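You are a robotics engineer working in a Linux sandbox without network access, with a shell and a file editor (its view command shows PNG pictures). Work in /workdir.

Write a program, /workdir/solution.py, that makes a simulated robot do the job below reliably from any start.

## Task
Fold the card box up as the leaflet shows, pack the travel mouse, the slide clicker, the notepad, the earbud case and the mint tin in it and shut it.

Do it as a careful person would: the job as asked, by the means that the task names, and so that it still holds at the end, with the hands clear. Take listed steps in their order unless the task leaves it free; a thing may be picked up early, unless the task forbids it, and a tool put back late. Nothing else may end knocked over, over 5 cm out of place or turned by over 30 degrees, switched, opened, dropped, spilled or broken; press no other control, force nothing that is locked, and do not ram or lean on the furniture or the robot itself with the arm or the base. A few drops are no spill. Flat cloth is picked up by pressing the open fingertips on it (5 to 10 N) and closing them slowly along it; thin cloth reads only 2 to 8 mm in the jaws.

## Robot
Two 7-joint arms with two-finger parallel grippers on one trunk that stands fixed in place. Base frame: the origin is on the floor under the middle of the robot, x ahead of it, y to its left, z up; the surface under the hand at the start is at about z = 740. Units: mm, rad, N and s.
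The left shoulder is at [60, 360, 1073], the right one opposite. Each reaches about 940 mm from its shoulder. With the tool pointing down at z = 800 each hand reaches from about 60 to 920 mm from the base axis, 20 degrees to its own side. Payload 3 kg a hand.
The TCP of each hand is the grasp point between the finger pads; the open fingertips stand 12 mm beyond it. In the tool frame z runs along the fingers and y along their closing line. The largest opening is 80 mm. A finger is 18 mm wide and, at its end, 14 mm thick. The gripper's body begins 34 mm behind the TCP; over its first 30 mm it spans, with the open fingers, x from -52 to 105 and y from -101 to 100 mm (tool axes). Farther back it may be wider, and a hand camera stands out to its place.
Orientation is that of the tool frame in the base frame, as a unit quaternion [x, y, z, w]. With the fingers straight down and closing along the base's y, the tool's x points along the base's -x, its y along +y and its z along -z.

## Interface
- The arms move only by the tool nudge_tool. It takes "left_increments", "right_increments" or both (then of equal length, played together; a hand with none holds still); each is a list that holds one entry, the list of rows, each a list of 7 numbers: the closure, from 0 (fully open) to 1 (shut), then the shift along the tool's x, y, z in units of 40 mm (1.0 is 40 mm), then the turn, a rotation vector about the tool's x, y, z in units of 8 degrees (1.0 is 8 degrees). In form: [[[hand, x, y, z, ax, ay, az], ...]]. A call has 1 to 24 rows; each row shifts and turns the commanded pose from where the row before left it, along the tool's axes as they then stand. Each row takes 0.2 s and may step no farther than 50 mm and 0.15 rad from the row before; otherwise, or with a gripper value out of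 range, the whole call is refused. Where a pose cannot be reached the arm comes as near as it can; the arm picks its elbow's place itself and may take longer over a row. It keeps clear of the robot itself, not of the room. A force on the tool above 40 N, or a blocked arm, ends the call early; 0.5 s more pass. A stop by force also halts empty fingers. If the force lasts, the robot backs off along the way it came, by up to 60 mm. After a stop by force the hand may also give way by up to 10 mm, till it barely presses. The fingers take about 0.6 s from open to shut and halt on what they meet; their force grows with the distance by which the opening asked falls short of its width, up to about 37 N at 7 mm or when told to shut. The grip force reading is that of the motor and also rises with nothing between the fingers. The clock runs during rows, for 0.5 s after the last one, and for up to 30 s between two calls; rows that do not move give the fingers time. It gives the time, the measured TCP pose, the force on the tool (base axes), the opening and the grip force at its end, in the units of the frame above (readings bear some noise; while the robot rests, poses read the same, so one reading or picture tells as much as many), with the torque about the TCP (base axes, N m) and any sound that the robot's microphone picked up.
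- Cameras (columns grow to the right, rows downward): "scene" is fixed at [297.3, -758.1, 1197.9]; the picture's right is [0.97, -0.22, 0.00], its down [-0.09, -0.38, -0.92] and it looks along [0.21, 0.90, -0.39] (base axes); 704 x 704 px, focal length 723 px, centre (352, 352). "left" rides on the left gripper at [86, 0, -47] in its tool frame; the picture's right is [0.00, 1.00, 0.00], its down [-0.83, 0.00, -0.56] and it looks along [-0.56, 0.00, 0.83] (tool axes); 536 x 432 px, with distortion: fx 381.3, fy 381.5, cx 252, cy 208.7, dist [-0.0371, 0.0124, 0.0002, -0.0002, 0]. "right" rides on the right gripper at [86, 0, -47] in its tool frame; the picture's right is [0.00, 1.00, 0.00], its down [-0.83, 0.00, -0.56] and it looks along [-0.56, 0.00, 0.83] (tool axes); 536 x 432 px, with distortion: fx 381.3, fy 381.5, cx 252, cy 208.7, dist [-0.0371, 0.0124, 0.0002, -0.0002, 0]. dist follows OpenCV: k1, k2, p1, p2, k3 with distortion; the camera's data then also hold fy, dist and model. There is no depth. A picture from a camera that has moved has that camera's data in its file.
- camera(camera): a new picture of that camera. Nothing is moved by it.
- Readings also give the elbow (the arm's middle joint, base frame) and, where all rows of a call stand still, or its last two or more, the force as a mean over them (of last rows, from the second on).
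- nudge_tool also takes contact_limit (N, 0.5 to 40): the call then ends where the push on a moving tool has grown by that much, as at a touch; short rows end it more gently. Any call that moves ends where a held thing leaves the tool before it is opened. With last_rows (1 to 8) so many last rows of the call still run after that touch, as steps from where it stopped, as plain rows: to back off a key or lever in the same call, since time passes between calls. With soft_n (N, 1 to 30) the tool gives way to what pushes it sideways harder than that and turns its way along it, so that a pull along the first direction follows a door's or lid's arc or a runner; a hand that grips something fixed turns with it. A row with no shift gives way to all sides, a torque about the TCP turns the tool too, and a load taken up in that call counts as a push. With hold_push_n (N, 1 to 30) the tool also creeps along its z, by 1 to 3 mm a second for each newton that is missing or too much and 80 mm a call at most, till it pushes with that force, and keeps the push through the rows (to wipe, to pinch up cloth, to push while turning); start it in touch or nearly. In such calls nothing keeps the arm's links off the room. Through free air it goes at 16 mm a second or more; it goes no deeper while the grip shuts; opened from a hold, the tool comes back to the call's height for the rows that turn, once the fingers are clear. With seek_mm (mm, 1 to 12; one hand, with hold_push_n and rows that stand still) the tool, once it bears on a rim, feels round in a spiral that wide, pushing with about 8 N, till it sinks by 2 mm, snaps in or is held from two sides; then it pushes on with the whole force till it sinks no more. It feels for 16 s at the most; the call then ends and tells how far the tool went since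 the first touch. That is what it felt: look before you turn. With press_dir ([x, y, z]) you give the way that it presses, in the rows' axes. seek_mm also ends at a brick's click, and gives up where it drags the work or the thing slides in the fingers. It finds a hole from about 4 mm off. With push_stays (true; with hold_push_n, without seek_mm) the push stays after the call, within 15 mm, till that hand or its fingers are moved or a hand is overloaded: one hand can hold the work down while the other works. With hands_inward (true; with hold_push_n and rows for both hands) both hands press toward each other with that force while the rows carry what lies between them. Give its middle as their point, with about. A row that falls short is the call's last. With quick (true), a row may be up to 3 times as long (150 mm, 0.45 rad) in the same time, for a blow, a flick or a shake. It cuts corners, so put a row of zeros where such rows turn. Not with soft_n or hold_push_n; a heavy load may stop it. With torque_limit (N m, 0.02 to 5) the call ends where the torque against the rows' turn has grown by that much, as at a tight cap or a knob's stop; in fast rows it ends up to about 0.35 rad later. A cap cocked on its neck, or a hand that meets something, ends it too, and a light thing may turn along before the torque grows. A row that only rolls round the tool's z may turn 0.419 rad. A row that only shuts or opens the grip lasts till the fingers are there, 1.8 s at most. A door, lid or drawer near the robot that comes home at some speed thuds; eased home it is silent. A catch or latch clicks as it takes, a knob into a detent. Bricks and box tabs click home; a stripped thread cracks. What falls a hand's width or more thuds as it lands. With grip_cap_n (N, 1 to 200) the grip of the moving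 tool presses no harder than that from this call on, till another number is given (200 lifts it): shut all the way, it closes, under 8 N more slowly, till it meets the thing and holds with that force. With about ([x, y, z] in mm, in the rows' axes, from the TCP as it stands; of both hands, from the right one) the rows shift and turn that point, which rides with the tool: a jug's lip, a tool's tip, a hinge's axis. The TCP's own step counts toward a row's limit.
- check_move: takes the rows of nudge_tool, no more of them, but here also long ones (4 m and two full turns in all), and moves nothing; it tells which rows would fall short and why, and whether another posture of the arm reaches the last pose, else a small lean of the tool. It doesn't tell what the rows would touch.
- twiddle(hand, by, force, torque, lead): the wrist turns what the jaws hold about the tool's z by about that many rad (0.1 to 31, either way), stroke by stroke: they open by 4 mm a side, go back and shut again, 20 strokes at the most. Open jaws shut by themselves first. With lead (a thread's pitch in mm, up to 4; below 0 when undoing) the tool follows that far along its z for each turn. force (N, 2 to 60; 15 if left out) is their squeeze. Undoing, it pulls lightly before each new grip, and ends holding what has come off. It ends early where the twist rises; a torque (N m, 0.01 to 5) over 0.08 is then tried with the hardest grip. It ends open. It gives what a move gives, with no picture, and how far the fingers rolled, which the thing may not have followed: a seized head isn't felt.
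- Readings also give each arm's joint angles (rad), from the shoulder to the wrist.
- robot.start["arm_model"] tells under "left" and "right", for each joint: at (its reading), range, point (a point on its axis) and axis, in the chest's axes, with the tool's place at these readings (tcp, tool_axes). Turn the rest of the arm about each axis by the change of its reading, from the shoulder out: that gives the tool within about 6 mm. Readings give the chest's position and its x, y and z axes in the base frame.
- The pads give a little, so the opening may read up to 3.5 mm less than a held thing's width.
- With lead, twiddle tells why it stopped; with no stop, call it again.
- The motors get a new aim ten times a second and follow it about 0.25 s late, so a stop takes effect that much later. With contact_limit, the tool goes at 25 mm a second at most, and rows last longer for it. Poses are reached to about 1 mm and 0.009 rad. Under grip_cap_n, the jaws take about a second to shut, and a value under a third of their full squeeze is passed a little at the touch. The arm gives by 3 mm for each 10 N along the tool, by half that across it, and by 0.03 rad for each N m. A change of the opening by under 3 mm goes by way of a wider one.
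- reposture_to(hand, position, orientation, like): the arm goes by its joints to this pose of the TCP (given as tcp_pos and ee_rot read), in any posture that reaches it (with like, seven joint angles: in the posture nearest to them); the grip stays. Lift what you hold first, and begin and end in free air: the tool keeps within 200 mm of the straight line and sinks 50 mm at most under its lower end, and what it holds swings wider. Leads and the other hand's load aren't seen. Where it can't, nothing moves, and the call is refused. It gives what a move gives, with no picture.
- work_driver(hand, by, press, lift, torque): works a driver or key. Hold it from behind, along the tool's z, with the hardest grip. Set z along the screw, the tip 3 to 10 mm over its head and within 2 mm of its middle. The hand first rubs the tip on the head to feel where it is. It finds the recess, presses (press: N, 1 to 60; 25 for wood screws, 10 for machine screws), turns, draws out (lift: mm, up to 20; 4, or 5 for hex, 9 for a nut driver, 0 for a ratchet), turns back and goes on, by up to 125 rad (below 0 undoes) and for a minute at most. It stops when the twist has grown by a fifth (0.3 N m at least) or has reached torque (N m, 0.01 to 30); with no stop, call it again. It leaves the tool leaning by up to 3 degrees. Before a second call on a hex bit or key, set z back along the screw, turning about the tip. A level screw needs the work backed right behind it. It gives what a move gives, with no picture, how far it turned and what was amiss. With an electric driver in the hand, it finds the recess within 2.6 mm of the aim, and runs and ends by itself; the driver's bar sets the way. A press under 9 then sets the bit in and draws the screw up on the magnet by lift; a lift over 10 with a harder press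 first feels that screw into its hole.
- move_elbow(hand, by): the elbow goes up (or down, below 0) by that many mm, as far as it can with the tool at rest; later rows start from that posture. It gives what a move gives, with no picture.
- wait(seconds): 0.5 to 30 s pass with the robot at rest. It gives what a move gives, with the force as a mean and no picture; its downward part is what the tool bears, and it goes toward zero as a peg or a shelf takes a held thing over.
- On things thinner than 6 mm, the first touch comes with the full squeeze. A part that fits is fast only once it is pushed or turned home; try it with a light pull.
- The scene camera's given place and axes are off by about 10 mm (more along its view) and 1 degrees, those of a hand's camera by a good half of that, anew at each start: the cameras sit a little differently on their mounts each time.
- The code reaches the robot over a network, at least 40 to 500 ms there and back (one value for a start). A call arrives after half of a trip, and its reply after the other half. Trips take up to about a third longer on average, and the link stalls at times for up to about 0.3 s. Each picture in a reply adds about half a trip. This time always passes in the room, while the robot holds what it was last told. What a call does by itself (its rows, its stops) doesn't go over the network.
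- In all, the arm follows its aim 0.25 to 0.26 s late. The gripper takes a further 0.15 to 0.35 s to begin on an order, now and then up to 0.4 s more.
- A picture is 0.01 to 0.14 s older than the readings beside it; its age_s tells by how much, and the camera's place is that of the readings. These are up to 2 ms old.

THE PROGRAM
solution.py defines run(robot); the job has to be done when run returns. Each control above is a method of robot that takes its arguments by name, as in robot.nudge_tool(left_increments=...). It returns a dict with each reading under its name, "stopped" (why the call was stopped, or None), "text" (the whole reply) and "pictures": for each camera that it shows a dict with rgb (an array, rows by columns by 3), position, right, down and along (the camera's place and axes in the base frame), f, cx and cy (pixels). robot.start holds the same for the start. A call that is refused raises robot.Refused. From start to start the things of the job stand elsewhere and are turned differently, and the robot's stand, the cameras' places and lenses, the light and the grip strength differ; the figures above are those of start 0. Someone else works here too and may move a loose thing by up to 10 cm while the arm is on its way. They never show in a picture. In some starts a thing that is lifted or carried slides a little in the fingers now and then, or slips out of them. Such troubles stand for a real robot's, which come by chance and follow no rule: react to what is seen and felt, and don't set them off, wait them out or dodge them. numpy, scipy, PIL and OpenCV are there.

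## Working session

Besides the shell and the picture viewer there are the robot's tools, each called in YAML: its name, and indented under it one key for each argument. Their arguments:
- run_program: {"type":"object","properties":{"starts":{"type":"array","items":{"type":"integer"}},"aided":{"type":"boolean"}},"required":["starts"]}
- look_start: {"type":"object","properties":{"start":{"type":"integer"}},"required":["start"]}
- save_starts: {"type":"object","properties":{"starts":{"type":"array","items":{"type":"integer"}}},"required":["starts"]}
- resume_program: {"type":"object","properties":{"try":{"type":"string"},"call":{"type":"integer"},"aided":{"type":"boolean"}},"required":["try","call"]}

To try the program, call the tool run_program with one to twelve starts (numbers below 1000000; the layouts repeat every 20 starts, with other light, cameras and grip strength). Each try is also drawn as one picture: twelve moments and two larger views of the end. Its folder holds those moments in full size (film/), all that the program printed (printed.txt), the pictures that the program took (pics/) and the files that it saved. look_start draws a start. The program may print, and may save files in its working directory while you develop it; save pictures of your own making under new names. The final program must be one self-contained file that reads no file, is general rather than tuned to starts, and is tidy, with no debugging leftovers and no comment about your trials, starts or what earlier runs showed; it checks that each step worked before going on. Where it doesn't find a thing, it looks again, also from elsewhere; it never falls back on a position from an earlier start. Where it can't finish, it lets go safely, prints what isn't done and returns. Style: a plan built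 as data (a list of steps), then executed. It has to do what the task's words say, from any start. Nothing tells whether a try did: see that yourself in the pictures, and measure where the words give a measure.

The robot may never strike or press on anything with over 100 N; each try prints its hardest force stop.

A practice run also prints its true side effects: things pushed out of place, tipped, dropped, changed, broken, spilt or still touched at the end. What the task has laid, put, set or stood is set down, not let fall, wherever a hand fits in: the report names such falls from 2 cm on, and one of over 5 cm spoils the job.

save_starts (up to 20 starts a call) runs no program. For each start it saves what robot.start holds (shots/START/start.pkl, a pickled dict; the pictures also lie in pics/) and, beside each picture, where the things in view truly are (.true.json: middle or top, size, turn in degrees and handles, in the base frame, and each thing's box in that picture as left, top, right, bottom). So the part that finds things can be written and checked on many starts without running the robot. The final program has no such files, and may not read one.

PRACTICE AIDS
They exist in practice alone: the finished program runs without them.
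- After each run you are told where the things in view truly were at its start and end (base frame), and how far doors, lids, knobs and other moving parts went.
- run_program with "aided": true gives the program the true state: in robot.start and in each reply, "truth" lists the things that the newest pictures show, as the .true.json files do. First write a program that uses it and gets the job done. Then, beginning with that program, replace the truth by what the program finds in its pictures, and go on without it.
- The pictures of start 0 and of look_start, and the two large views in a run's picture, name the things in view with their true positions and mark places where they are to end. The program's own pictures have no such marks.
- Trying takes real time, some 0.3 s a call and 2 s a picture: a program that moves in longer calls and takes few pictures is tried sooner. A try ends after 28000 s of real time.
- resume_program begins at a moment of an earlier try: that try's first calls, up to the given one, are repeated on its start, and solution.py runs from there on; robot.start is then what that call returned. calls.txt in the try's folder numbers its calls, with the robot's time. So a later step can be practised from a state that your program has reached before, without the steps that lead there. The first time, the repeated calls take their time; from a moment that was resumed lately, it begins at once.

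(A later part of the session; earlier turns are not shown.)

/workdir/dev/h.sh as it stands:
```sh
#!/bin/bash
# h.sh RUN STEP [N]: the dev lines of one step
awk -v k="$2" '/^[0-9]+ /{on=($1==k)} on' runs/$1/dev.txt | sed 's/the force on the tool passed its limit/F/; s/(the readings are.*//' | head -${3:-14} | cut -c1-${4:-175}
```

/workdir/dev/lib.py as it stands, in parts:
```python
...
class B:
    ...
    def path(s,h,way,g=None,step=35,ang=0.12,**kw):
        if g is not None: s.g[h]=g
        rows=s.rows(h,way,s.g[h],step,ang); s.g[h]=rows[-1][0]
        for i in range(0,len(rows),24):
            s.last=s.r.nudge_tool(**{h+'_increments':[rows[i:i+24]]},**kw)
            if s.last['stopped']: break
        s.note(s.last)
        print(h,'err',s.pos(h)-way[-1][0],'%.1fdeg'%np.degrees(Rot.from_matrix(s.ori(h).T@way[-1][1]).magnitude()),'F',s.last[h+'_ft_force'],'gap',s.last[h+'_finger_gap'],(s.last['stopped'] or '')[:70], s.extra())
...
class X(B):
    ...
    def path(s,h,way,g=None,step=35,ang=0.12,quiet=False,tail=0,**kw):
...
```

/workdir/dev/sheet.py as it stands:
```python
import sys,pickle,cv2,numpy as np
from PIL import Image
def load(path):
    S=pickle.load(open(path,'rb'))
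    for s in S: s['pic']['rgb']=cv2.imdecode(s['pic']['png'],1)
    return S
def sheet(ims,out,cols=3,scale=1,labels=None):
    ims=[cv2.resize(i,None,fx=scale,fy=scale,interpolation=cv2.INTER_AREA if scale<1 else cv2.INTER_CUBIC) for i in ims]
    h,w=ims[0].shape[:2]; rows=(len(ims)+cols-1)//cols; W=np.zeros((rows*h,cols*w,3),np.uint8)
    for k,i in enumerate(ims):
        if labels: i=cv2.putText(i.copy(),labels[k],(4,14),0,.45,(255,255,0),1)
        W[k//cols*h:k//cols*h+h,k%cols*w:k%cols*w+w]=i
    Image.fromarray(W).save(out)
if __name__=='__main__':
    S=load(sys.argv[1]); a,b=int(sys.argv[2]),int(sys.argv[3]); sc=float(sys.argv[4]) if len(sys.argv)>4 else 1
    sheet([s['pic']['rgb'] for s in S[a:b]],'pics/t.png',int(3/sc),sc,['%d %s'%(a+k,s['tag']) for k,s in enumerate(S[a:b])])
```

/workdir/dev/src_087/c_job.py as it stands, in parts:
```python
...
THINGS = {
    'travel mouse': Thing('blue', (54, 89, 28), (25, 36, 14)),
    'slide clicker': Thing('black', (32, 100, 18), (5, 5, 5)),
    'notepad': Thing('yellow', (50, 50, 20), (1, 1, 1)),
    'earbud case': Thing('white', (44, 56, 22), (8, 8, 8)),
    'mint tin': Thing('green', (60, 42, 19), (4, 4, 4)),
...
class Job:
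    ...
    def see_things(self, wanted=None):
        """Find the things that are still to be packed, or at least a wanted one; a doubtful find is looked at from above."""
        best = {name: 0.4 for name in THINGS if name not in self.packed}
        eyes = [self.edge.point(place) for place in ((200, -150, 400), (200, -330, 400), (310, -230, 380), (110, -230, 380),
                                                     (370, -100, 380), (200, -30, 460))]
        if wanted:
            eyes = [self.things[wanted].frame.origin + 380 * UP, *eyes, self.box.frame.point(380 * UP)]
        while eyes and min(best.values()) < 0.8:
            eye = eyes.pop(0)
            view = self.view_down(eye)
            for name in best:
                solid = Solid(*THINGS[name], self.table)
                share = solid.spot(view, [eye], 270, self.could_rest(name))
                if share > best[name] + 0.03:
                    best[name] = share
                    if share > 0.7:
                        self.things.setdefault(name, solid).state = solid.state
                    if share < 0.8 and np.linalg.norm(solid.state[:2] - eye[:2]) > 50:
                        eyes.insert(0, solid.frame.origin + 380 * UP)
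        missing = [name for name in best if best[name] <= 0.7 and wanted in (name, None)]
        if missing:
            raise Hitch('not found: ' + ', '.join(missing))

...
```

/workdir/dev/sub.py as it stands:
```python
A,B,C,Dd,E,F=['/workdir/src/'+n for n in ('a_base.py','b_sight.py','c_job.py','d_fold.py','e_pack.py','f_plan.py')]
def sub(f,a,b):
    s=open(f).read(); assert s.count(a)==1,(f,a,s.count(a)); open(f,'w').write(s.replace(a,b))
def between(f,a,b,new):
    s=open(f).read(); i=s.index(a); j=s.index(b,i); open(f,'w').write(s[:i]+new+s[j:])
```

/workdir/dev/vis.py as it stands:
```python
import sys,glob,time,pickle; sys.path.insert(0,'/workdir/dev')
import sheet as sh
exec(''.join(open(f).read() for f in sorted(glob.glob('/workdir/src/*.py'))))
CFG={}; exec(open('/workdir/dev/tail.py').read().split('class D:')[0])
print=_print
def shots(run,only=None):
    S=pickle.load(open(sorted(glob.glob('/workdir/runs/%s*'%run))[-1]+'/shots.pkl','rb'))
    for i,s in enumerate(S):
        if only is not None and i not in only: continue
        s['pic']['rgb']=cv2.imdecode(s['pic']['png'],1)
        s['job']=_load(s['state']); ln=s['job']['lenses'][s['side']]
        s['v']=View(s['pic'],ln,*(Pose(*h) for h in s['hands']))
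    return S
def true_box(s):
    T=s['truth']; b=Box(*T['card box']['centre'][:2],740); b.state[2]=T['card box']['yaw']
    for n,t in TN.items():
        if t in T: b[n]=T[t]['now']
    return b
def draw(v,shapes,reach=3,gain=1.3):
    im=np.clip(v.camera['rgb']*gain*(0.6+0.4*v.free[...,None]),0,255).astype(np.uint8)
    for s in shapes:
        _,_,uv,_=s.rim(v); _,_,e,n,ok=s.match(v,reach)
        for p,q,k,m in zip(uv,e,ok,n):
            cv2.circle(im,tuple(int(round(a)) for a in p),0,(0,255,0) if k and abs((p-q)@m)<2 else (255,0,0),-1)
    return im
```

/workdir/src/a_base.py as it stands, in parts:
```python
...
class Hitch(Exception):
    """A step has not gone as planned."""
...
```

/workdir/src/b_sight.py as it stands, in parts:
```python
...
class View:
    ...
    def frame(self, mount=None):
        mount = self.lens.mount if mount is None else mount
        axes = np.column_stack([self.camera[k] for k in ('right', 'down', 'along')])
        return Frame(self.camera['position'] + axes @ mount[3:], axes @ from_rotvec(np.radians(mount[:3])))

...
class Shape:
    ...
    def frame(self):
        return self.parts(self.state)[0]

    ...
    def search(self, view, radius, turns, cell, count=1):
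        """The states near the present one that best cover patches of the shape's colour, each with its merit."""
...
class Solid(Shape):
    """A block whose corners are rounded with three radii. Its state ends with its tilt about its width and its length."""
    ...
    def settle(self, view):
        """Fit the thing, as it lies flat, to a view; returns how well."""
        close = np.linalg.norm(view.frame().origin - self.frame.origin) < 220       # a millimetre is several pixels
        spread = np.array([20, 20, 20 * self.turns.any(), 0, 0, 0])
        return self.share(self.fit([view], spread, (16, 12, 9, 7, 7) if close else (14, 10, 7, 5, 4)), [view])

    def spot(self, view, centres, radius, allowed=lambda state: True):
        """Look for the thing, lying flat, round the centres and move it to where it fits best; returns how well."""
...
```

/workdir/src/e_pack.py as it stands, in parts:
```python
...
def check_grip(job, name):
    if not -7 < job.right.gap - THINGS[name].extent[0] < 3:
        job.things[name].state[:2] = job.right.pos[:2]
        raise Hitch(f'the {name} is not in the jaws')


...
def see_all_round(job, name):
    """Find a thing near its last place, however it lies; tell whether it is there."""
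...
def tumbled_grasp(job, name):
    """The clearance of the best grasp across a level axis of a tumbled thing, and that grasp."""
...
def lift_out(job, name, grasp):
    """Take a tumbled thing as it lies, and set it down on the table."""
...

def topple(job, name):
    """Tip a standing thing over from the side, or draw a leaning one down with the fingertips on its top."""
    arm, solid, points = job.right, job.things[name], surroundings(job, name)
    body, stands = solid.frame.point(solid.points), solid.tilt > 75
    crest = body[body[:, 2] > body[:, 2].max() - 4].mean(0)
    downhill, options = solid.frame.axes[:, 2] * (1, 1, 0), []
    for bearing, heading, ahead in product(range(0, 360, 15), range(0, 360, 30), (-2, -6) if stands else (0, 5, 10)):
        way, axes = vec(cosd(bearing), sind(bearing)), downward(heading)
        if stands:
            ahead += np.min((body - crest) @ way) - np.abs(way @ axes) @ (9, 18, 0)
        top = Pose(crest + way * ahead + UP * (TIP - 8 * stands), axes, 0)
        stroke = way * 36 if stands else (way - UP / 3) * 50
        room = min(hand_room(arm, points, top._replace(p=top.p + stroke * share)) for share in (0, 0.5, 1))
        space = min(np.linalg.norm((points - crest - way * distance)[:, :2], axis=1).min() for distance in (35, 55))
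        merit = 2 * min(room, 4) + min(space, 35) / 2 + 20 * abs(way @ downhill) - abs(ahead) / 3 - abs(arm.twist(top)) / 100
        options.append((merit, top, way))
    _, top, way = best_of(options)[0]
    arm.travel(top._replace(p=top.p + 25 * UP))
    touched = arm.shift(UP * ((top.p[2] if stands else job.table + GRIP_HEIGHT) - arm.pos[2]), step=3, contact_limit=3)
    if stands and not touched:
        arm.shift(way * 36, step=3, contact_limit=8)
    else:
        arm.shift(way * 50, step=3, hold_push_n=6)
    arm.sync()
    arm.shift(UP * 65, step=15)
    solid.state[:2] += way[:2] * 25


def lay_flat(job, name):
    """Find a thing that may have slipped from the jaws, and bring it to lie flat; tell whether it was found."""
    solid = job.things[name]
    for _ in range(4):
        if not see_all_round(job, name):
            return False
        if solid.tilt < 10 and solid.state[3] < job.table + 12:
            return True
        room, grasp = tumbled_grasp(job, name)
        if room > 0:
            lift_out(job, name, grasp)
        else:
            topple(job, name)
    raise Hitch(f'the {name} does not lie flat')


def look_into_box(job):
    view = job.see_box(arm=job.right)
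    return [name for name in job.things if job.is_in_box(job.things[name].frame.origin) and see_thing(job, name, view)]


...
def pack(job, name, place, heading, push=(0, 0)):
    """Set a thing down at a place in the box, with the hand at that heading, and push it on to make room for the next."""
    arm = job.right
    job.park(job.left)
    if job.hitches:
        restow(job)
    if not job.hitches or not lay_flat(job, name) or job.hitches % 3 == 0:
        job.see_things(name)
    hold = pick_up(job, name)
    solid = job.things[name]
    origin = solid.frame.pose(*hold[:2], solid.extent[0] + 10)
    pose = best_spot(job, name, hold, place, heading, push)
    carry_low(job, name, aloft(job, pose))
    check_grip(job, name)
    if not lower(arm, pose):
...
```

run_program:
  starts: [50,58,62,57,45,47,60,72]
  aided: true

```text
start 50: the program ran to its end; ended at 1741 s after 848 calls; force stops 2, the hardest at 40 N; side effects: left clicker was dropped, not set down; slide clicker was let fall 5 cm into its place; picture: runs/088_start50/film.png
truly, at the start (base frame, mm): card box middle [549.0, 168.0, 741.0], turned 8.0 degrees; travel mouse middle [509.0, -123.0, 754.0], turned 71.0 degrees; card box inside top [548.0, 170.0, 743.0], turned 8.0 degrees; slide clicker middle [582.0, -250.0, 749.0], turned 136.0 degrees; notepad middle [680.0, -200.0, 750.0], turned -14.0 degrees; earbud case middle [647.0, -71.0, 751.0], turned 41.0 degrees; mint tin middle [770.0, -204.0, 749.0], turned 34.0 degrees; blue bag roll middle [505.0, -375.0, 822.0], turned -90.0 degrees; black bag roll middle [600.0, -375.0, 822.0], turned -90.0 degrees; green bag roll middle [695.0, -375.0, 822.0], turned -90.0 degrees; card box right side middle [668.0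, 185.0, 741.0], turned to 0.0 degrees (shut 90.0, open 0.0); card box right front ear middle [684.0, 79.0, 741.0], turned to -0.0 degrees (shut 90.0, open 0.0); rod middle [600.0, -463.0, 760.0], turned -90.0 degrees; card box front wall middle [564.0, 63.0, 741.0], turned to -0.0 degrees (shut 90.0, open 0.0); card box right back ear middle [653.0, 290.0, 741.0], turned to 0.0 degrees (shut 90.0, open 0.0); box leaflet middle [876.0, 134.0, 873.0], turned -86.0 degrees
truly, at the end (base frame, mm): card box middle [524.0, -52.0, 741.0], turned 0.0 degrees; travel mouse middle [464.0, -80.0, 757.0], turned -1.0 degrees; card box inside top [524.0, -50.0, 743.0], turned 0.0 degrees; slide clicker middle [538.0, -115.0, 759.0], turned -82.0 degrees; notepad middle [680.0, -200.0, 750.0], turned -14.0 degrees; earbud case middle [656.0, -79.0, 751.0], turned 58.0 degrees; mint tin middle [770.0, -204.0, 749.0], turned 34.0 degrees; blue bag roll middle [505.0, -375.0, 822.0], turned -90.0 degrees; card box left front ear middle [457.0, -131.0, 766.0], turned to 89.6 degrees (shut 90.0, open 0.0); card box wall top middle [525.0, -130.0, 791.0], turned to 86.5 degrees (shut 90.0, open 0.0); black bag roll middle [600.0, -375.0, 822.0], turned -90.0 degrees; card box front wall middle [525.0, -134.0, 766.0], turned to 89.4 degrees (shut 90.0, open 0.0); card box inner wall middle [525.0, -127.0, 767.0], turned to 92.6 degrees (shut 90.0, open 0.0); card box left side middle [427.0, -53.0, 766.0], turned to 89.2 degrees (shut 90.0, open 0.0); card box lid flap middle [522.0, 193.0, 883.0], turned to 48.9 degrees (shut 90.0, open 0.0); green bag roll middle [695.0, -375.0, 822.0], turned -90.0 degrees
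truly, parts that move: card box right side turns from 90 (shut) to 0 (open) degrees: 0 at the start, 0 to 139.7 on the way, 89.2 at the end; card box right front ear turns from 90 (shut) to 0 (open) degrees: -0 at the start, -7.5 to 148.3 on the way, 89.6 at the end; card box front wall turns from 90 (shut) to 0 (open) degrees: -0 at the start, -1.6 to 90.8 on the way, 89.4 at the end; card box right back ear turns from 90 (shut) to 0 (open) degrees: 0 at the start, -7.7 to 147.9 on the way, 84.8 at the end; card box wall top turns from 90 (shut) to 0 (open) degrees: -0 at the start, -0.2 to 88.5 on the way, 86.5 at the end; card box back wall turns from 90 (shut) to 0 (open) degrees: -0 at the start, -1.5 to 41.5 on the way, 37.6 at the end; card box inner wall turns from 90 (shut) to 0 (open) degrees: 0 at the start, 0 to 123.3 on the way, 92.6 at the end; card box left side turns from 90 (shut) to 0 (open) degrees: 0 at the start, 0 to 146.8 on the way, 89.2 at the end
UNDONE ['pack the slide clicker'] step 18 hitches [2, 17, 18, 18, 18, 18, 18, 18, 18]

start 58: the program ran to its end; ended at 1618 s after 837 calls; force stops 0; side effects: none; picture: runs/088_start58/film.png
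truly, at the start (base frame, mm): card box middle [594.0, 66.0, 741.0], turned 23.0 degrees; travel mouse middle [533.0, -205.0, 754.0], turned 46.0 degrees; card box inside top [593.0, 68.0, 743.0], turned 23.0 degrees; slide clicker middle [564.0, -334.0, 749.0], turned 49.0 degrees; notepad middle [777.0, -332.0, 750.0], turned -76.0 degrees; earbud case middle [697.0, -255.0, 751.0], turned -102.0 degrees; mint tin middle [780.0, -240.0, 749.0], turned 33.0 degrees; black bag roll middle [600.0, -475.0, 822.0], turned -90.0 degrees; blue bag roll middle [505.0, -475.0, 822.0], turned -90.0 degrees; card box right back ear middle [663.0, 211.0, 741.0], turned to 0.0 degrees (shut 90.0, open 0.0); card box right side middle [705.0, 114.0, 741.0], turned to 0.0 degrees (shut 90.0, open 0.0); green bag roll middle [695.0, -475.0, 822.0], turned -90.0 degrees; card box back wall middle [552.0, 164.0, 741.0], turned to 0.0 degrees (shut 90.0, open 0.0); card box right lid wing middle [613.0, 303.0, 741.0], turned to 0.0 degrees (shut 90.0, open 0.0); box leaflet middle [879.0, 79.0, 873.0], turned -91.0 degrees; card box lid middle [512.0, 257.0, 741.0], turned to 0.0 degrees (shut 90.0, open 0.0)
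truly, at the end (base frame, mm): card box middle [514.0, -14.0, 741.0], turned 0.0 degrees; travel mouse middle [454.0, -30.0, 757.0], turned -11.0 degrees; card box inside top [514.0, -13.0, 743.0], turned 0.0 degrees; slide clicker middle [558.0, -34.0, 759.0], turned -86.0 degrees; notepad middle [777.0, -332.0, 750.0], turned -76.0 degrees; earbud case middle [697.0, -255.0, 751.0], turned -102.0 degrees; mint tin middle [780.0, -240.0, 749.0], turned 33.0 degrees; blue bag roll middle [505.0, -475.0, 822.0], turned -90.0 degrees; card box wall top middle [515.0, -93.0, 791.0], turned to 80.2 degrees (shut 90.0, open 0.0); card box left front ear middle [447.0, -93.0, 767.0], turned to 89.6 degrees (shut 90.0, open 0.0); card box front wall middle [515.0, -96.0, 766.0], turned to 89.5 degrees (shut 90.0, open 0.0); card box inner wall middle [515.0, -89.0, 768.0], turned to 98.8 degrees (shut 90.0, open 0.0); card box lid flap middle [513.0, 221.0, 893.0], turned to 48.4 degrees (shut 90.0, open 0.0); black bag roll middle [600.0, -475.0, 822.0], turned -90.0 degrees; card box right front ear middle [582.0, -92.0, 767.0], turned to 89.6 degrees (shut 90.0, open 0.0); card box left side middle [417.0, -15.0, 766.0], turned to 88.9 degrees (shut 90.0, open 0.0)
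truly, parts that move: card box right back ear turns from 90 (shut) to 0 (open) degrees: 0 at the start, -21 to 148.4 on the way, 85 at the end; card box right side turns from 90 (shut) to 0 (open) degrees: 0 at the start, 0 to 145.4 on the way, 88.9 at the end; card box back wall turns from 90 (shut) to 0 (open) degrees: 0 at the start, -0.8 to 42.4 on the way, 41 at the end; card box right lid wing turns from 90 (shut) to 0 (open) degrees: 0 at the start, 0 to 152.7 on the way, 89.3 at the end; card box lid turns from 90 (shut) to 0 (open) degrees: 0 at the start, -3.7 to 12.5 on the way, -0.5 at the end; card box right front ear turns from 90 (shut) to 0 (open) degrees: -0 at the start, -20.7 to 149.3 on the way, 89.6 at the end; card box front wall turns from 90 (shut) to 0 (open) degrees: -0 at the start, -1.5 to 91.5 on the way, 89.5 at the end; card box left back ear turns from 90 (shut) to 0 (open) degrees: 0 at the start, -8.5 to 149.5 on the way, 85.2 at the end
UNDONE ['pack the slide clicker'] step 18 hitches [14, 17, 18, 18, 18, 18, 18, 18, 18]

start 62: the program ran to its end; ended at 1706 s after 779 calls; force stops 1, the hardest at 40 N; side effects: none; picture: runs/088_start62/film.png
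truly, at the start (base frame, mm): card box middle [589.0, 266.0, 741.0], turned -25.0 degrees; travel mouse middle [456.0, -19.0, 754.0], turned 1.0 degrees; card box inside top [590.0, 268.0, 743.0], turned -25.0 degrees; slide clicker middle [491.0, -183.0, 749.0], turned 109.0 degrees; notepad middle [629.0, -151.0, 750.0], turned -101.0 degrees; earbud case middle [726.0, -125.0, 751.0], turned -173.0 degrees; mint tin middle [665.0, -5.0, 749.0], turned 152.0 degrees; black bag roll middle [600.0, -275.0, 822.0], turned -90.0 degrees; green bag roll middle [695.0, -275.0, 822.0], turned -90.0 degrees; blue bag roll middle [505.0, -275.0, 822.0], turned -90.0 degrees; card box back wall middle [634.0, 363.0, 741.0], turned to -0.0 degrees (shut 90.0, open 0.0); card box left back ear middle [524.0, 413.0, 741.0], turned to 0.0 degrees (shut 90.0, open 0.0); card box left side middle [479.0, 317.0, 741.0], turned to 0.0 degrees (shut 90.0, open 0.0); card box lid middle [676.0, 454.0, 741.0], turned to 0.0 degrees (shut 90.0, open 0.0); card box left lid wing middle [577.0, 504.0, 741.0], turned to 0.0 degrees (shut 90.0, open 0.0); card box front wall middle [544.0, 170.0, 741.0], turned to -0.0 degrees (shut 90.0, open 0.0)
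truly, at the end (base frame, mm): card box middle [511.0, 167.0, 741.0], turned 0.0 degrees; blue bag roll middle [505.0, -275.0, 822.0], turned -90.0 degrees; black bag roll middle [600.0, -275.0, 822.0], turned -90.0 degrees; rod middle [600.0, -363.0, 760.0], turned -90.0 degrees; rod middle [600.0, -403.0, 760.0], turned -90.0 degrees; green bag roll middle [695.0, -275.0, 822.0], turned -90.0 degrees; rod rest middle [600.0, -405.0, 751.0], turned 0.0 degrees; card box left back ear middle [442.0, 246.0, 766.0], turned to 89.4 degrees (shut 90.0, open 0.0); rod middle [600.0, -443.0, 760.0], turned -90.0 degrees; card box back wall middle [511.0, 250.0, 766.0], turned to 87.4 degrees (shut 90.0, open 0.0); card box lid middle [511.0, 174.0, 791.0], turned to 92.2 degrees (shut 90.0, open 0.0); card box left lid wing middle [420.0, 172.0, 772.0], turned to 93.3 degrees (shut 90.0, open 0.0); card box left side middle [414.0, 168.0, 766.0], turned to 89.2 degrees (shut 90.0, open 0.0); card box wall top middle [510.0, 88.0, 791.0], turned to 88.7 degrees (shut 90.0, open 0.0)
truly, parts that move: card box back wall turns from 90 (shut) to 0 (open) degrees: -0 at the start, -1.7 to 90.5 on the way, 87.4 at the end; card box left back ear turns from 90 (shut) to 0 (open) degrees: 0 at the start, -7.7 to 149.1 on the way, 89.4 at the end; card box left side turns from 90 (shut) to 0 (open) degrees: 0 at the start, 0 to 145.6 on the way, 89.2 at the end; card box lid turns from 90 (shut) to 0 (open) degrees: 0 at the start, -3.6 to 92.3 on the way, 92.2 at the end; card box left lid wing turns from 90 (shut) to 0 (open) degrees: 0 at the start, 0 to 157.3 on the way, 93.3 at the end; card box front wall turns from 90 (shut) to 0 (open) degrees: -0 at the start, -0.9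 to 91.8 on the way, 89.5 at the end; card box right back ear turns from 90 (shut) to 0 (open) degrees: 0 at the start, -29 to 149.1 on the way, 89.4 at the end; card box right side turns from 90 (shut) to 0 (open) degrees: 0 at the start, 0 to 148.6 on the way, 89.2 at the end
UNDONE [] step 23 hitches [1, 2, 4, 4, 14, 18, 19, 20, 20]

start 57: the program ran to its end; ended at 1500 s after 767 calls; force stops 0; side effects: left mints was dropped, not set down; mint tin was let fall 6 cm into its place; picture: runs/088_start57/film.png
truly, at the start (base frame, mm): card box middle [457.0, 159.0, 741.0], turned -7.0 degrees; travel mouse middle [429.0, -83.0, 754.0], turned -99.0 degrees; card box inside top [457.0, 161.0, 743.0], turned -7.0 degrees; slide clicker middle [423.0, -185.0, 749.0], turned -140.0 degrees; notepad middle [569.0, -290.0, 750.0], turned -67.0 degrees; earbud case middle [399.0, -297.0, 751.0], turned -124.0 degrees; mint tin middle [581.0, -71.0, 749.0], turned 57.0 degrees; black bag roll middle [500.0, -375.0, 822.0], turned -90.0 degrees; green bag roll middle [595.0, -375.0, 822.0], turned -90.0 degrees; blue bag roll middle [405.0, -375.0, 822.0], turned -90.0 degrees; rod middle [500.0, -464.0, 760.0], turned -90.0 degrees; card box right side middle [578.0, 145.0, 741.0], turned to 0.0 degrees (shut 90.0, open 0.0); rod middle [500.0, -504.0, 760.0], turned -90.0 degrees; box leaflet middle [766.0, 181.0, 873.0], turned -89.0 degrees; card box right front ear middle [565.0, 38.0, 741.0], turned to -0.0 degrees (shut 90.0, open 0.0); rod rest middle [500.0, -505.0, 751.0], turned 0.0 degrees
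truly, at the end (base frame, mm): card box middle [414.0, 106.0, 741.0], turned 0.0 degrees; blue bag roll middle [405.0, -375.0, 822.0], turned -90.0 degrees; black bag roll middle [500.0, -375.0, 822.0], turned -90.0 degrees; green bag roll middle [595.0, -375.0, 822.0], turned -90.0 degrees; rod middle [500.0, -464.0, 760.0], turned -90.0 degrees; rod middle [500.0, -504.0, 760.0], turned -90.0 degrees; rod rest middle [500.0, -505.0, 751.0], turned 0.0 degrees; card box wall top middle [414.0, 27.0, 791.0], turned to 88.5 degrees (shut 90.0, open 0.0); card box front wall middle [414.0, 24.0, 766.0], turned to 89.5 degrees (shut 90.0, open 0.0); card box inner wall middle [414.0, 30.0, 767.0], turned to 92.0 degrees (shut 90.0, open 0.0); rod middle [500.0, -544.0, 760.0], turned -90.0 degrees; card box back wall middle [414.0, 188.0, 766.0], turned to 87.4 degrees (shut 90.0, open 0.0); card box lid middle [414.0, 113.0, 791.0], turned to 92.0 degrees (shut 90.0, open 0.0)
truly, parts that move: card box right side turns from 90 (shut) to 0 (open) degrees: 0 at the start, 0 to 145.7 on the way, 89.2 at the end; card box right front ear turns from 90 (shut) to 0 (open) degrees: -0 at the start, -21.4 to 148.9 on the way, 89.6 at the end; card box right back ear turns from 90 (shut) to 0 (open) degrees: 0 at the start, -21.7 to 149.4 on the way, 89.4 at the end; card box front wall turns from 90 (shut) to 0 (open) degrees: -0 at the start, -2.3 to 91 on the way, 89.5 at the end; card box wall top turns from 90 (shut) to 0 (open) degrees: -0 at the start, -0.2 to 88.5 on the way, 88.5 at the end; card box back wall turns from 90 (shut) to 0 (open) degrees: -0 at the start, -2.2 to 90.5 on the way, 87.4 at the end; card box inner wall turns from 90 (shut) to 0 (open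) degrees: -0 at the start, -0 to 122.7 on the way, 92 at the end; card box left side turns from 90 (shut) to 0 (open) degrees: 0 at the start, 0 to 145.7 on the way, 89.1 at the end
UNDONE [] step 23 hitches [14, 14, 17, 17, 18, 21]

start 45: the program ran to its end; ended at 1398 s after 699 calls; force stops 1, the hardest at 40 N; side effects: travel mouse was let fall 5 cm into its place; picture: runs/088_start45/film.png
truly, at the start (base frame, mm): card box middle [403.0, 245.0, 741.0], turned 1.0 degrees; travel mouse middle [349.0, -58.0, 754.0], turned -131.0 degrees; card box inside top [403.0, 246.0, 743.0], turned 1.0 degrees; slide clicker middle [423.0, -198.0, 749.0], turned -30.0 degrees; notepad middle [573.0, -109.0, 750.0], turned 119.0 degrees; earbud case middle [481.0, -22.0, 751.0], turned -95.0 degrees; mint tin middle [587.0, -232.0, 749.0], turned -98.0 degrees; box leaflet middle [723.0, 274.0, 873.0], turned -94.0 degrees; black bag roll middle [450.0, -325.0, 822.0], turned -90.0 degrees; green bag roll middle [545.0, -325.0, 822.0], turned -90.0 degrees; card box right back ear middle [522.0, 352.0, 741.0], turned to 0.0 degrees (shut 90.0, open 0.0); card box right side middle [524.0, 247.0, 741.0], turned to 0.0 degrees (shut 90.0, open 0.0); blue bag roll middle [355.0, -325.0, 822.0], turned -90.0 degrees; card box right lid wing middle [511.0, 457.0, 741.0], turned to 0.0 degrees (shut 90.0, open 0.0); card box back wall middle [401.0, 351.0, 741.0], turned to -0.0 degrees (shut 90.0, open 0.0); card box right front ear middle [526.0, 139.0, 741.0], turned to -0.0 degrees (shut 90.0, open 0.0)
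truly, at the end (base frame, mm): card box middle [399.0, 144.0, 741.0], turned -2.0 degrees; blue bag roll middle [355.0, -325.0, 822.0], turned -90.0 degrees; black bag roll middle [450.0, -325.0, 822.0], turned -90.0 degrees; green bag roll middle [545.0, -325.0, 822.0], turned -90.0 degrees; rod middle [450.0, -414.0, 760.0], turned -90.0 degrees; rod middle [450.0, -454.0, 760.0], turned -90.0 degrees; rod rest middle [450.0, -455.0, 751.0], turned 0.0 degrees; rod middle [450.0, -494.0, 760.0], turned -90.0 degrees; card box back wall middle [402.0, 227.0, 766.0], turned to 87.4 degrees (shut 90.0, open 0.0); card box wall top middle [396.0, 66.0, 791.0], turned to 88.4 degrees (shut 90.0, open 0.0); card box front wall middle [396.0, 62.0, 766.0], turned to 89.5 degrees (shut 90.0, open 0.0); card box inner wall middle [396.0, 69.0, 767.0], turned to 92.2 degrees (shut 90.0, open 0.0); box leaflet middle [726.0, 274.0, 873.0], turned -93.0 degrees; card box lid middle [399.0, 151.0, 791.0], turned to 92.2 degrees (shut 90.0, open 0.0)
truly, parts that move: card box right back ear turns from 90 (shut) to 0 (open) degrees: 0 at the start, -20.9 to 148.6 on the way, 89.4 at the end; card box right side turns from 90 (shut) to 0 (open) degrees: 0 at the start, 0 to 145.4 on the way, 89.2 at the end; card box right lid wing turns from 90 (shut) to 0 (open) degrees: 0 at the start, 0 to 152.1 on the way, 89 at the end; card box back wall turns from 90 (shut) to 0 (open) degrees: -0 at the start, -0.8 to 90.5 on the way, 87.4 at the end; card box right front ear turns from 90 (shut) to 0 (open) degrees: -0 at the start, -20.6 to 148.5 on the way, 89.6 at the end; card box lid turns from 90 (shut) to 0 (open) degrees: 0 at the start, -3.6 to 92.2 on the way, 92.2 at the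 end; card box front wall turns from 90 (shut) to 0 (open) degrees: -0 at the start, -0.5 to 91.1 on the way, 89.5 at the end; card box left side turns from 90 (shut) to 0 (open) degrees: 0 at the start, 0 to 140.5 on the way, 89.1 at the end
UNDONE [] step 23 hitches [17, 18, 19]

start 47: the program ran to its end; ended at 1385 s after 686 calls; force stops 0; side effects: left mints was dropped, not set down; mint tin was let fall 5 cm into its place; picture: runs/088_start47/film.png
truly, at the start (base frame, mm): card box middle [496.0, 174.0, 741.0], turned -17.0 degrees; travel mouse middle [425.0, -165.0, 754.0], turned -122.0 degrees; card box inside top [497.0, 175.0, 743.0], turned -17.0 degrees; slide clicker middle [592.0, -202.0, 749.0], turned 170.0 degrees; notepad middle [673.0, -107.0, 750.0], turned 51.0 degrees; earbud case middle [539.0, -107.0, 751.0], turned -174.0 degrees; mint tin middle [678.0, -190.0, 749.0], turned -159.0 degrees; black bag roll middle [550.0, -375.0, 822.0], turned -90.0 degrees; blue bag roll middle [455.0, -375.0, 822.0], turned -90.0 degrees; green bag roll middle [645.0, -375.0, 822.0], turned -90.0 degrees; card box back wall middle [528.0, 275.0, 741.0], turned to -0.0 degrees (shut 90.0, open 0.0); card box right back ear middle [643.0, 239.0, 741.0], turned to 0.0 degrees (shut 90.0, open 0.0); card box inner wall middle [449.0, 19.0, 741.0], turned to -0.0 degrees (shut 90.0, open 0.0); card box right front ear middle [580.0, 35.0, 741.0], turned to -0.0 degrees (shut 90.0, open 0.0); card box right side middle [612.0, 138.0, 741.0], turned to 0.0 degrees (shut 90.0, open 0.0); rod middle [550.0, -463.0, 760.0], turned -90.0 degrees
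truly, at the end (base frame, mm): card box middle [458.0, 65.0, 741.0], turned -1.0 degrees; blue bag roll middle [455.0, -375.0, 822.0], turned -90.0 degrees; black bag roll middle [550.0, -375.0, 822.0], turned -90.0 degrees; green bag roll middle [645.0, -375.0, 822.0], turned -90.0 degrees; card box wall top middle [457.0, -14.0, 791.0], turned to 89.1 degrees (shut 90.0, open 0.0); rod middle [550.0, -463.0, 760.0], turned -90.0 degrees; card box front wall middle [457.0, -17.0, 766.0], turned to 89.5 degrees (shut 90.0, open 0.0); card box inner wall middle [457.0, -11.0, 767.0], turned to 91.4 degrees (shut 90.0, open 0.0); card box lid flap middle [457.0, -6.0, 770.0], turned to 85.6 degrees (shut 90.0, open 0.0); rod middle [550.0, -503.0, 760.0], turned -90.0 degrees; rod rest middle [550.0, -505.0, 751.0], turned 0.0 degrees; rod middle [550.0, -543.0, 760.0], turned -90.0 degrees; card box lid middle [458.0, 72.0, 790.0], turned to 92.6 degrees (shut 90.0, open 0.0); card box left lid wing middle [367.0, 70.0, 772.0], turned to 94.4 degrees (shut 90.0, open 0.0); card box left side middle [361.0, 66.0, 766.0], turned to 89.2 degrees (shut 90.0, open 0.0); card box back wall middle [459.0, 147.0, 766.0], turned to 87.4 degrees (shut 90.0, open 0.0)
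truly, parts that move: card box back wall turns from 90 (shut) to 0 (open) degrees: -0 at the start, -1.1 to 90.5 on the way, 87.4 at the end; card box right back ear turns from 90 (shut) to 0 (open) degrees: 0 at the start, -24.2 to 148.4 on the way, 89.4 at the end; card box inner wall turns from 90 (shut) to 0 (open) degrees: -0 at the start, -0 to 123.3 on the way, 91.4 at the end; card box right front ear turns from 90 (shut) to 0 (open) degrees: -0 at the start, -23.9 to 149.2 on the way, 89.6 at the end; card box right side turns from 90 (shut) to 0 (open) degrees: 0 at the start, 0 to 146.6 on the way, 89.2 at the end; card box lid turns from 90 (shut) to 0 (open) degrees: 0 at the start, -3.8 to 92.7 on the way, 92.6 at the end; card box right lid wing turns from 90 (shut) to 0 (open) degrees: 0 at the start, 0 to 151.1 on the way, 88.3 at the end; card box left back ear turns from 90 (shut) to 0 (open) degrees: 0 at the start, -6 to 148.3 on the way, 89.4 at the end
UNDONE [] step 23 hitches [14, 17, 18, 21]

start 60: the program ran to its end; ended at 1694 s after 886 calls; force stops 0; side effects: none; picture: runs/088_start60/film.png
truly, at the start (base frame, mm): card box middle [408.0, 200.0, 741.0], turned 5.0 degrees; travel mouse middle [330.0, -77.0, 754.0], turned -62.0 degrees; card box inside top [407.0, 201.0, 743.0], turned 5.0 degrees; slide clicker middle [443.0, -216.0, 749.0], turned 157.0 degrees; notepad middle [320.0, -202.0, 750.0], turned -15.0 degrees; earbud case middle [676.0, -76.0, 751.0], turned 56.0 degrees; mint tin middle [521.0, -29.0, 749.0], turned 162.0 degrees; box leaflet middle [702.0, 209.0, 873.0], turned -81.0 degrees; card box right back ear middle [520.0, 315.0, 741.0], turned to 0.0 degrees (shut 90.0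, open 0.0); card box right side middle [528.0, 209.0, 741.0], turned to 0.0 degrees (shut 90.0, open 0.0); black bag roll middle [450.0, -325.0, 822.0], turned -90.0 degrees; green bag roll middle [545.0, -325.0, 822.0], turned -90.0 degrees; blue bag roll middle [355.0, -325.0, 822.0], turned -90.0 degrees; card box right lid wing middle [501.0, 418.0, 741.0], turned to 0.0 degrees (shut 90.0, open 0.0); card box right front ear middle [537.0, 102.0, 741.0], turned to -0.0 degrees (shut 90.0, open 0.0); card box back wall middle [399.0, 306.0, 741.0], turned to -0.0 degrees (shut 90.0, open 0.0)
truly, at the end (base frame, mm): card box middle [439.0, 149.0, 741.0], turned 0.0 degrees; travel mouse middle [371.0, 142.0, 757.0], turned -3.0 degrees; card box inside top [439.0, 151.0, 743.0], turned 0.0 degrees; slide clicker middle [463.0, 158.0, 759.0], turned 96.0 degrees; notepad middle [320.0, -202.0, 750.0], turned -15.0 degrees; earbud case middle [676.0, -76.0, 751.0], turned 56.0 degrees; mint tin middle [521.0, -29.0, 749.0], turned 162.0 degrees; card box lid flap middle [438.0, 389.0, 888.0], turned to 48.3 degrees (shut 90.0, open 0.0); blue bag roll middle [355.0, -325.0, 822.0], turned -90.0 degrees; black bag roll middle [450.0, -325.0, 822.0], turned -90.0 degrees; green bag roll middle [545.0, -325.0, 822.0], turned -90.0 degrees; card box lid middle [438.0, 328.0, 820.0], turned to -0.7 degrees (shut 90.0, open 0.0); card box left lid wing middle [347.0, 319.0, 837.0], turned to 91.8 degrees (shut 90.0, open 0.0); card box right lid wing middle [531.0, 320.0, 837.0], turned to 88.6 degrees (shut 90.0, open 0.0); rod middle [450.0, -414.0, 760.0], turned -90.0 degrees; rod middle [450.0, -454.0, 760.0], turned -90.0 degrees
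truly, parts that move: card box right back ear turns from 90 (shut) to 0 (open) degrees: 0 at the start, -21.3 to 148.2 on the way, 84.8 at the end; card box right side turns from 90 (shut) to 0 (open) degrees: 0 at the start, 0 to 145.5 on the way, 89 at the end; card box right lid wing turns from 90 (shut) to 0 (open) degrees: 0 at the start, 0 to 151.2 on the way, 88.6 at the end; card box right front ear turns from 90 (shut) to 0 (open) degrees: -0 at the start, -21 to 148.8 on the way, 89.6 at the end; card box back wall turns from 90 (shut) to 0 (open) degrees: -0 at the start, -1.1 to 42.5 on the way, 39.3 at the end; card box lid turns from 90 (shut) to 0 (open) degrees: 0 at the start, -3.8 to 13.7 on the way, -0.7 at the end; card box left side turns from 90 (shut) to 0 (open) degrees: 0 at the start, 0 to 147.2 on the way, 89.1 at the end; card box front wall turns from 90 (shut) to 0 (open) degrees: -0 at the start, -0.6 to 90.7 on the way, 89.4 at the end
UNDONE ['pack the slide clicker'] step 18 hitches [18, 18, 18, 18, 18, 18, 18]

start 72: the program ran to its end; ended at 1619 s after 849 calls; force stops 1, the hardest at 40 N; side effects: left earbuds was dropped, not set down; earbud case was let fall 5 cm into its place; picture: runs/088_start72/film.png
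truly, at the start (base frame, mm): card box middle [441.0, 241.0, 741.0], turned 15.0 degrees; travel mouse middle [337.0, -82.0, 754.0], turned -136.0 degrees; card box inside top [441.0, 242.0, 743.0], turned 15.0 degrees; slide clicker middle [500.0, -197.0, 749.0], turned -113.0 degrees; notepad middle [504.0, 13.0, 750.0], turned 161.0 degrees; earbud case middle [408.0, 13.0, 751.0], turned 2.0 degrees; mint tin middle [294.0, 25.0, 749.0], turned -91.0 degrees; black bag roll middle [450.0, -275.0, 822.0], turned -90.0 degrees; green bag roll middle [545.0, -275.0, 822.0], turned -90.0 degrees; blue bag roll middle [355.0, -275.0, 822.0], turned -90.0 degrees; card box back wall middle [414.0, 344.0, 741.0], turned to -0.0 degrees (shut 90.0, open 0.0); card box right side middle [559.0, 272.0, 741.0], turned to 0.0 degrees (shut 90.0, open 0.0); card box left side middle [324.0, 210.0, 741.0], turned to 0.0 degrees (shut 90.0, open 0.0); card box right back ear middle [532.0, 374.0, 741.0], turned to 0.0 degrees (shut 90.0, open 0.0); card box front wall middle [469.0, 138.0, 741.0], turned to -0.0 degrees (shut 90.0, open 0.0); card box left back ear middle [298.0, 312.0, 741.0], turned to 0.0 degrees (shut 90.0, open 0.0)
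truly, at the end (base frame, mm): card box middle [401.0, 195.0, 741.0], turned 0.0 degrees; blue bag roll middle [355.0, -275.0, 822.0], turned -90.0 degrees; black bag roll middle [450.0, -275.0, 822.0], turned -90.0 degrees; green bag roll middle [545.0, -275.0, 822.0], turned -90.0 degrees; rod middle [450.0, -364.0, 760.0], turned -90.0 degrees; rod middle [450.0, -404.0, 760.0], turned -90.0 degrees; rod rest middle [450.0, -405.0, 751.0], turned 0.0 degrees; rod middle [450.0, -444.0, 760.0], turned -90.0 degrees; card box back wall middle [401.0, 277.0, 766.0], turned to 87.4 degrees (shut 90.0, open 0.0); card box lid middle [401.0, 202.0, 791.0], turned to 92.2 degrees (shut 90.0, open 0.0); card box right side middle [498.0, 194.0, 766.0], turned to 89.2 degrees (shut 90.0, open 0.0); card box left lid wing middle [310.0, 199.0, 772.0], turned to 93.7 degrees (shut 90.0, open 0.0); card box left side middle [304.0, 195.0, 766.0], turned to 89.2 degrees (shut 90.0, open 0.0); dispenser base middle [460.0, -620.0, 752.0], turned -90.0 degrees
truly, parts that move: card box back wall turns from 90 (shut) to 0 (open) degrees: -0 at the start, -1.5 to 90.5 on the way, 87.4 at the end; card box right side turns from 90 (shut) to 0 (open) degrees: 0 at the start, 0 to 146.7 on the way, 89.2 at the end; card box left side turns from 90 (shut) to 0 (open) degrees: 0 at the start, 0 to 147.5 on the way, 89.2 at the end; card box right back ear turns from 90 (shut) to 0 (open) degrees: 0 at the start, -24.3 to 148 on the way, 89.4 at the end; card box front wall turns from 90 (shut) to 0 (open) degrees: -0 at the start, -0.2 to 90.7 on the way, 89.5 at the end; card box left back ear turns from 90 (shut) to 0 (open) degrees: 0 at the start, -10 to 148.5 on the way, 89.4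 at the end; card box wall top turns from 90 (shut) to 0 (open) degrees: -0 at the start, -0.2 to 88.5 on the way, 88.5 at the end; card box lid turns from 90 (shut) to 0 (open) degrees: 0 at the start, -3.8 to 92.3 on the way, 92.2 at the end
UNDONE [] step 23 hitches [0, 9, 14, 17, 19, 20]
```

```bash
cd /workdir; for s in 50 58 60; do echo == $s; dev/h.sh 088_start$s 18 200 200 | grep "tumbled\|topple\|lift_out\|DROP\|!" | sed 's/tilt [0-9]* \[[^]]*\] true/true/; s/err.*call/call/' | head -9; done; grep -m8 "topple" runs/088_start58/log.txt | cut -d'|' -f1,3 | sed 's/\[[-0-9.,]*\] F/F/' | cut -c1-90; dev/h.sh 088_start72 0 5 150
```

```text
== 50
  DROP slide clicker [  8.2 -66. ]
  tumbled#61 True 0.79 true [  7.5 -55.2  18.8] yaw -84.0 tilt 90 z [ 3. 35.] call 541
  topple
  tumbled#65 True 0.71 true [  8.5 -52.2  18.8] yaw -83.0 tilt 90 z [ 3. 35.] call 553
  topple
  tumbled#69 True 0.74 true [ 14.6 -85.2  18.8] yaw -80.0 tilt 90 z [ 3. 35.] call 565
  topple
  tumbled#73 True 0.75 true [ 14.6 -85.2  18.8] yaw -80.0 tilt 90 z [ 3. 35.] call 577
  topple
== 58
  DROP slide clicker [  6.8 -70.9]
  tumbled#55 True 0.73 true [ 14.3 -55.7  18.8] yaw -83.0 tilt 90 z [ 3. 35.] call 499
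  topple
  tumbled#59 True 0.88 true [27.6 -8.5 18.8] yaw -85.0 tilt 90 z [ 3. 35.] call 511
  topple
  tumbled#63 True 0.95 true [27.1 25.5 18.8] yaw -87.0 tilt 90 z [ 3. 35.] call 523
  topple
  tumbled#67 True 0.86 true [29.6 -4.4 18.8] yaw -85.0 tilt 90 z [ 3. 35.] call 535
  topple
== 60
  DROP slide clicker [ -2.8 -61.6]
  tumbled#46 True 0.79 true [ 12.2 -44.7  18.9] yaw 85.0 tilt 90 z [ 3. 35.] call 479
  topple
  tumbled#50 True 0.85 true [ 13.2 -27.7  18.9] yaw 96.0 tilt 90 z [ 3. 35.] call 493
  topple
  tumbled#54 True 0.83 true [ 1.2 -2.7 18.9] yaw 97.0 tilt 90 z [ 3. 35.] call 507
  topple
  tumbled#58 True 0.92 true [ 19.2 -19.7  18.9] yaw 96.0 tilt 90 z [ 3. 35.] call 521
  topple
18 500 992 nudge_ topple:1715 | [498,-81,811] F[-0,0,1] g0.1
18 501 994 nudge_ topple:1716 | [499,-79,787] F[0,0,0] g0.1
18 502 998 nudge_ topple:1720 | [513,-32,787] F[-0,-3,8] g0.1
18 503 1000 nudge_ topple:1722 | [512,-31,850] F[-0,0,-0] g0.1
18 512 1016 nudge_ topple:1715 | [531,-53,799] F[-0,0,0] g0.0
18 513 1018 nudge_ topple:1716 | [531,-54,774] F[-1,-0,0] g0.0
18 514 1021 nudge_ topple:1718 | [531,-18,774] F[-0,-0,0] g0.0
18 515 1023 nudge_ topple:1722 | [531,-18,838] F[0,-0,0] g0.0
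0 look over the table call 0 t=0
HITCH 40 [('survey', 952), ('see_things', 898)]
    . 40  box -0,1,-0,0,0 
look over the table: not found: earbud case
0 look over the table call 42 t=60 box [441 240  15]
```

```bash
cd /workdir; cat > /tmp/ed.py <<'EOF'
exec(open('/workdir/dev/sub.py').read())
old=open('/workdir/dev/src_085/e_pack.py').read()
between(E,"def topple(","def lay_flat(",old[old.index("def topple("):old.index("def lay_flat(")])
between(E,"def lay_flat(","def look_into_box(",'''def bring_to_rest(job, name):
    """Find a thing that may have slipped from the jaws, and bring it to rest on a face; tell whether it was found."""
    solid = job.things[name]
    for _ in range(4):
        if not see_all_round(job, name):
            return False
        across, along, _ = solid.frame.axes.T
        if solid.state[3] < job.table + 12:
            if solid.tilt < 10:
                return True
            if abs(across[2]) > 0.98 and solid.extent[0] < 36:         # a slim thing fits under the lid on its side too
                job.things[name] = Solid(solid.colour, solid.extent[::-1], solid.radii[::-1], solid.state[3])
                job.things[name].state[:3] = *solid.state[:2], np.degrees(np.arctan2(-along[0], along[1]))
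                return True
        room, grasp = tumbled_grasp(job, name)
        if room > 0:
            lift_out(job, name, grasp)
        else:
            topple(job, name)
    raise Hitch(f'the {name} does not lie flat')


''')
sub(E,"not lay_flat(job, name)","not bring_to_rest(job, name)")
sub(E,"job.right.gap - THINGS[name].extent[0]","job.right.gap - job.things[name].extent[0]")
sub(C,"""                solid = Solid(*THINGS[name], self.table)
""","""                thing = self.things.get(name, THINGS[name])
                solid = Solid(thing.colour, thing.extent, thing.radii, self.table)
""")
EOF
python3 /tmp/ed.py; head -4 runs/082_start72/dev.txt | cut -c1-120; cat > /tmp/t72.py <<'EOF'
import sys; sys.path.insert(0,'dev')
from vis import *
np.set_printoptions(precision=1,suppress=True,linewidth=200)
S=shots('088_start72',only=range(8,18)); ims=[]
for i in range(8,18):
    s=S[i]; j=s['job']
    if s['side']!='right' or not j['rolls']: continue
    v=s['v']; t=s['truth']['earbud case']; r=[]
    for mode in (0,1):
        v.maps.clear()
        if mode:
            red,light,blue=cv2.split(v.soft); v.maps['white']=(v.sharp[...,2],blue/0.3)
        so=Solid(*THINGS['earbud case'],j['table']); sh_=so.spot(v,[v.frame().origin],270); r+=['%.2f'%sh_,so.state[:2]-t['centre'][:2]]
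    print(i,*r,v.lens.grey.round(2)); v.maps.clear(); ims.append(draw(v,[so],gain=1.0))
cv2.imwrite('pics/t72.png',np.hstack(ims[:2])[...,::-1])
EOF
python3 /tmp/t72.py
```

```text
0 look over the table call 0 t=0
  table 740.1 edge 249.0 -0.0 leaf [627.8 152. ] rolls 3 fit 0.99 things err 1.9
1 raise the near side call 29 t=46 box [441 240  15]
  see#11  1.00 moved [0 0 0] | 
10 0.90 [ 1.  -0.3] 0.90 [ 1.  -0.3] [1.  1.  0.8]
11 0.47 [-128.1  -49.4] 0.47 [-128.3   16.5] [1.  1.  0.8]
12 0.43 [ 254.6 -450.9] 0.43 [ 254.6 -450.9] [1.  1.  0.8]
13 0.48 [-2.8  9.3] 0.48 [-2.8  9.3] [1.  1.  0.8]
14 0.47 [-130.6  -59.7] 0.52 [ 1.2 14.8] [1.  1.  0.8]
15 0.47 [216.3 -44.5] 0.47 [216.3 -44.5] [1.  1.  0.8]
16 0.46 [-131.3   10.9] 0.45 [-131.5  205.7] [1.  1.  0.8]
17 0.70 [0.4 4.7] 0.70 [0.4 4.7] [1.  1.  0.8]
```

View /workdir/pics/t72.png

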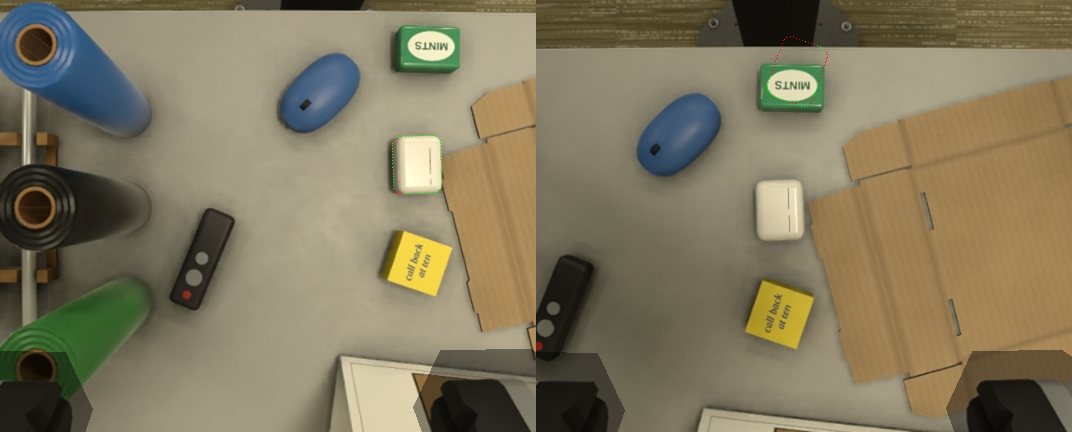

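```bash
cd /workdir; cat > /tmp/t72.py <<'EOF'
import sys; sys.path.insert(0,'dev')
from vis import *
np.set_printoptions(precision=1,suppress=True,linewidth=200)
S=shots('088_start72',only=range(10,18)); ims=[]
for i in (10,11,13,14,15):
    s=S[i]; j=s['job']; v=s['v']; t=s['truth']['earbud case']
    so=Solid(*THINGS['earbud case'],j['table']); so.state[:2]=v.frame().origin[:2]
    c=so.search(v,270,so.turns,3.0,8); k=int(np.argmin([np.linalg.norm(st[:2]-t['centre'][:2]) for _,st in c])); st=c[k][1]
    so.state=st.copy(); a=so.settle(v); e=so.state[:3]-[*t['centre'][:2],t['yaw']]
    so.state=np.array([*t['centre'][:2],t['yaw'],j['table'],0,0]); b=so.settle(v); 
    so.state=np.array([*t['centre'][:2],t['yaw']+90,j['table'],0,0]); b2=so.settle(v)
    print(i,'rank',k,'merit %.2f'%c[k][0],'start',st[:3]-[*t['centre'][:2],t['yaw']],'-> %.2f'%a,e,'| from truth %.2f %.2f'%(b,b2))
EOF
python3 /tmp/t72.py
```

```text
10 rank 0 merit 1.26 start [-2.3  8.  94. ] -> 0.90 [ 1.  -0.3 89.9] | from truth 0.40 0.90
11 rank 7 merit 0.87 start [ 1.8  2.  94. ] -> 1.00 [ 0.9  0.1 90.3] | from truth 0.44 1.00
13 rank 0 merit 1.21 start [-6.3 12.4 94. ] -> 0.48 [-2.8  9.3 90.6] | from truth 0.42 0.48
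14 rank 4 merit 0.87 start [40.4 10.3 82. ] -> 0.28 [41.5  4.7 70.9] | from truth 0.39 0.60
15 rank 5 merit 0.79 start [157.2  38.1 106. ] -> 0.33 [149.9  33.8 107.8] | from truth 0.00 0.00
```

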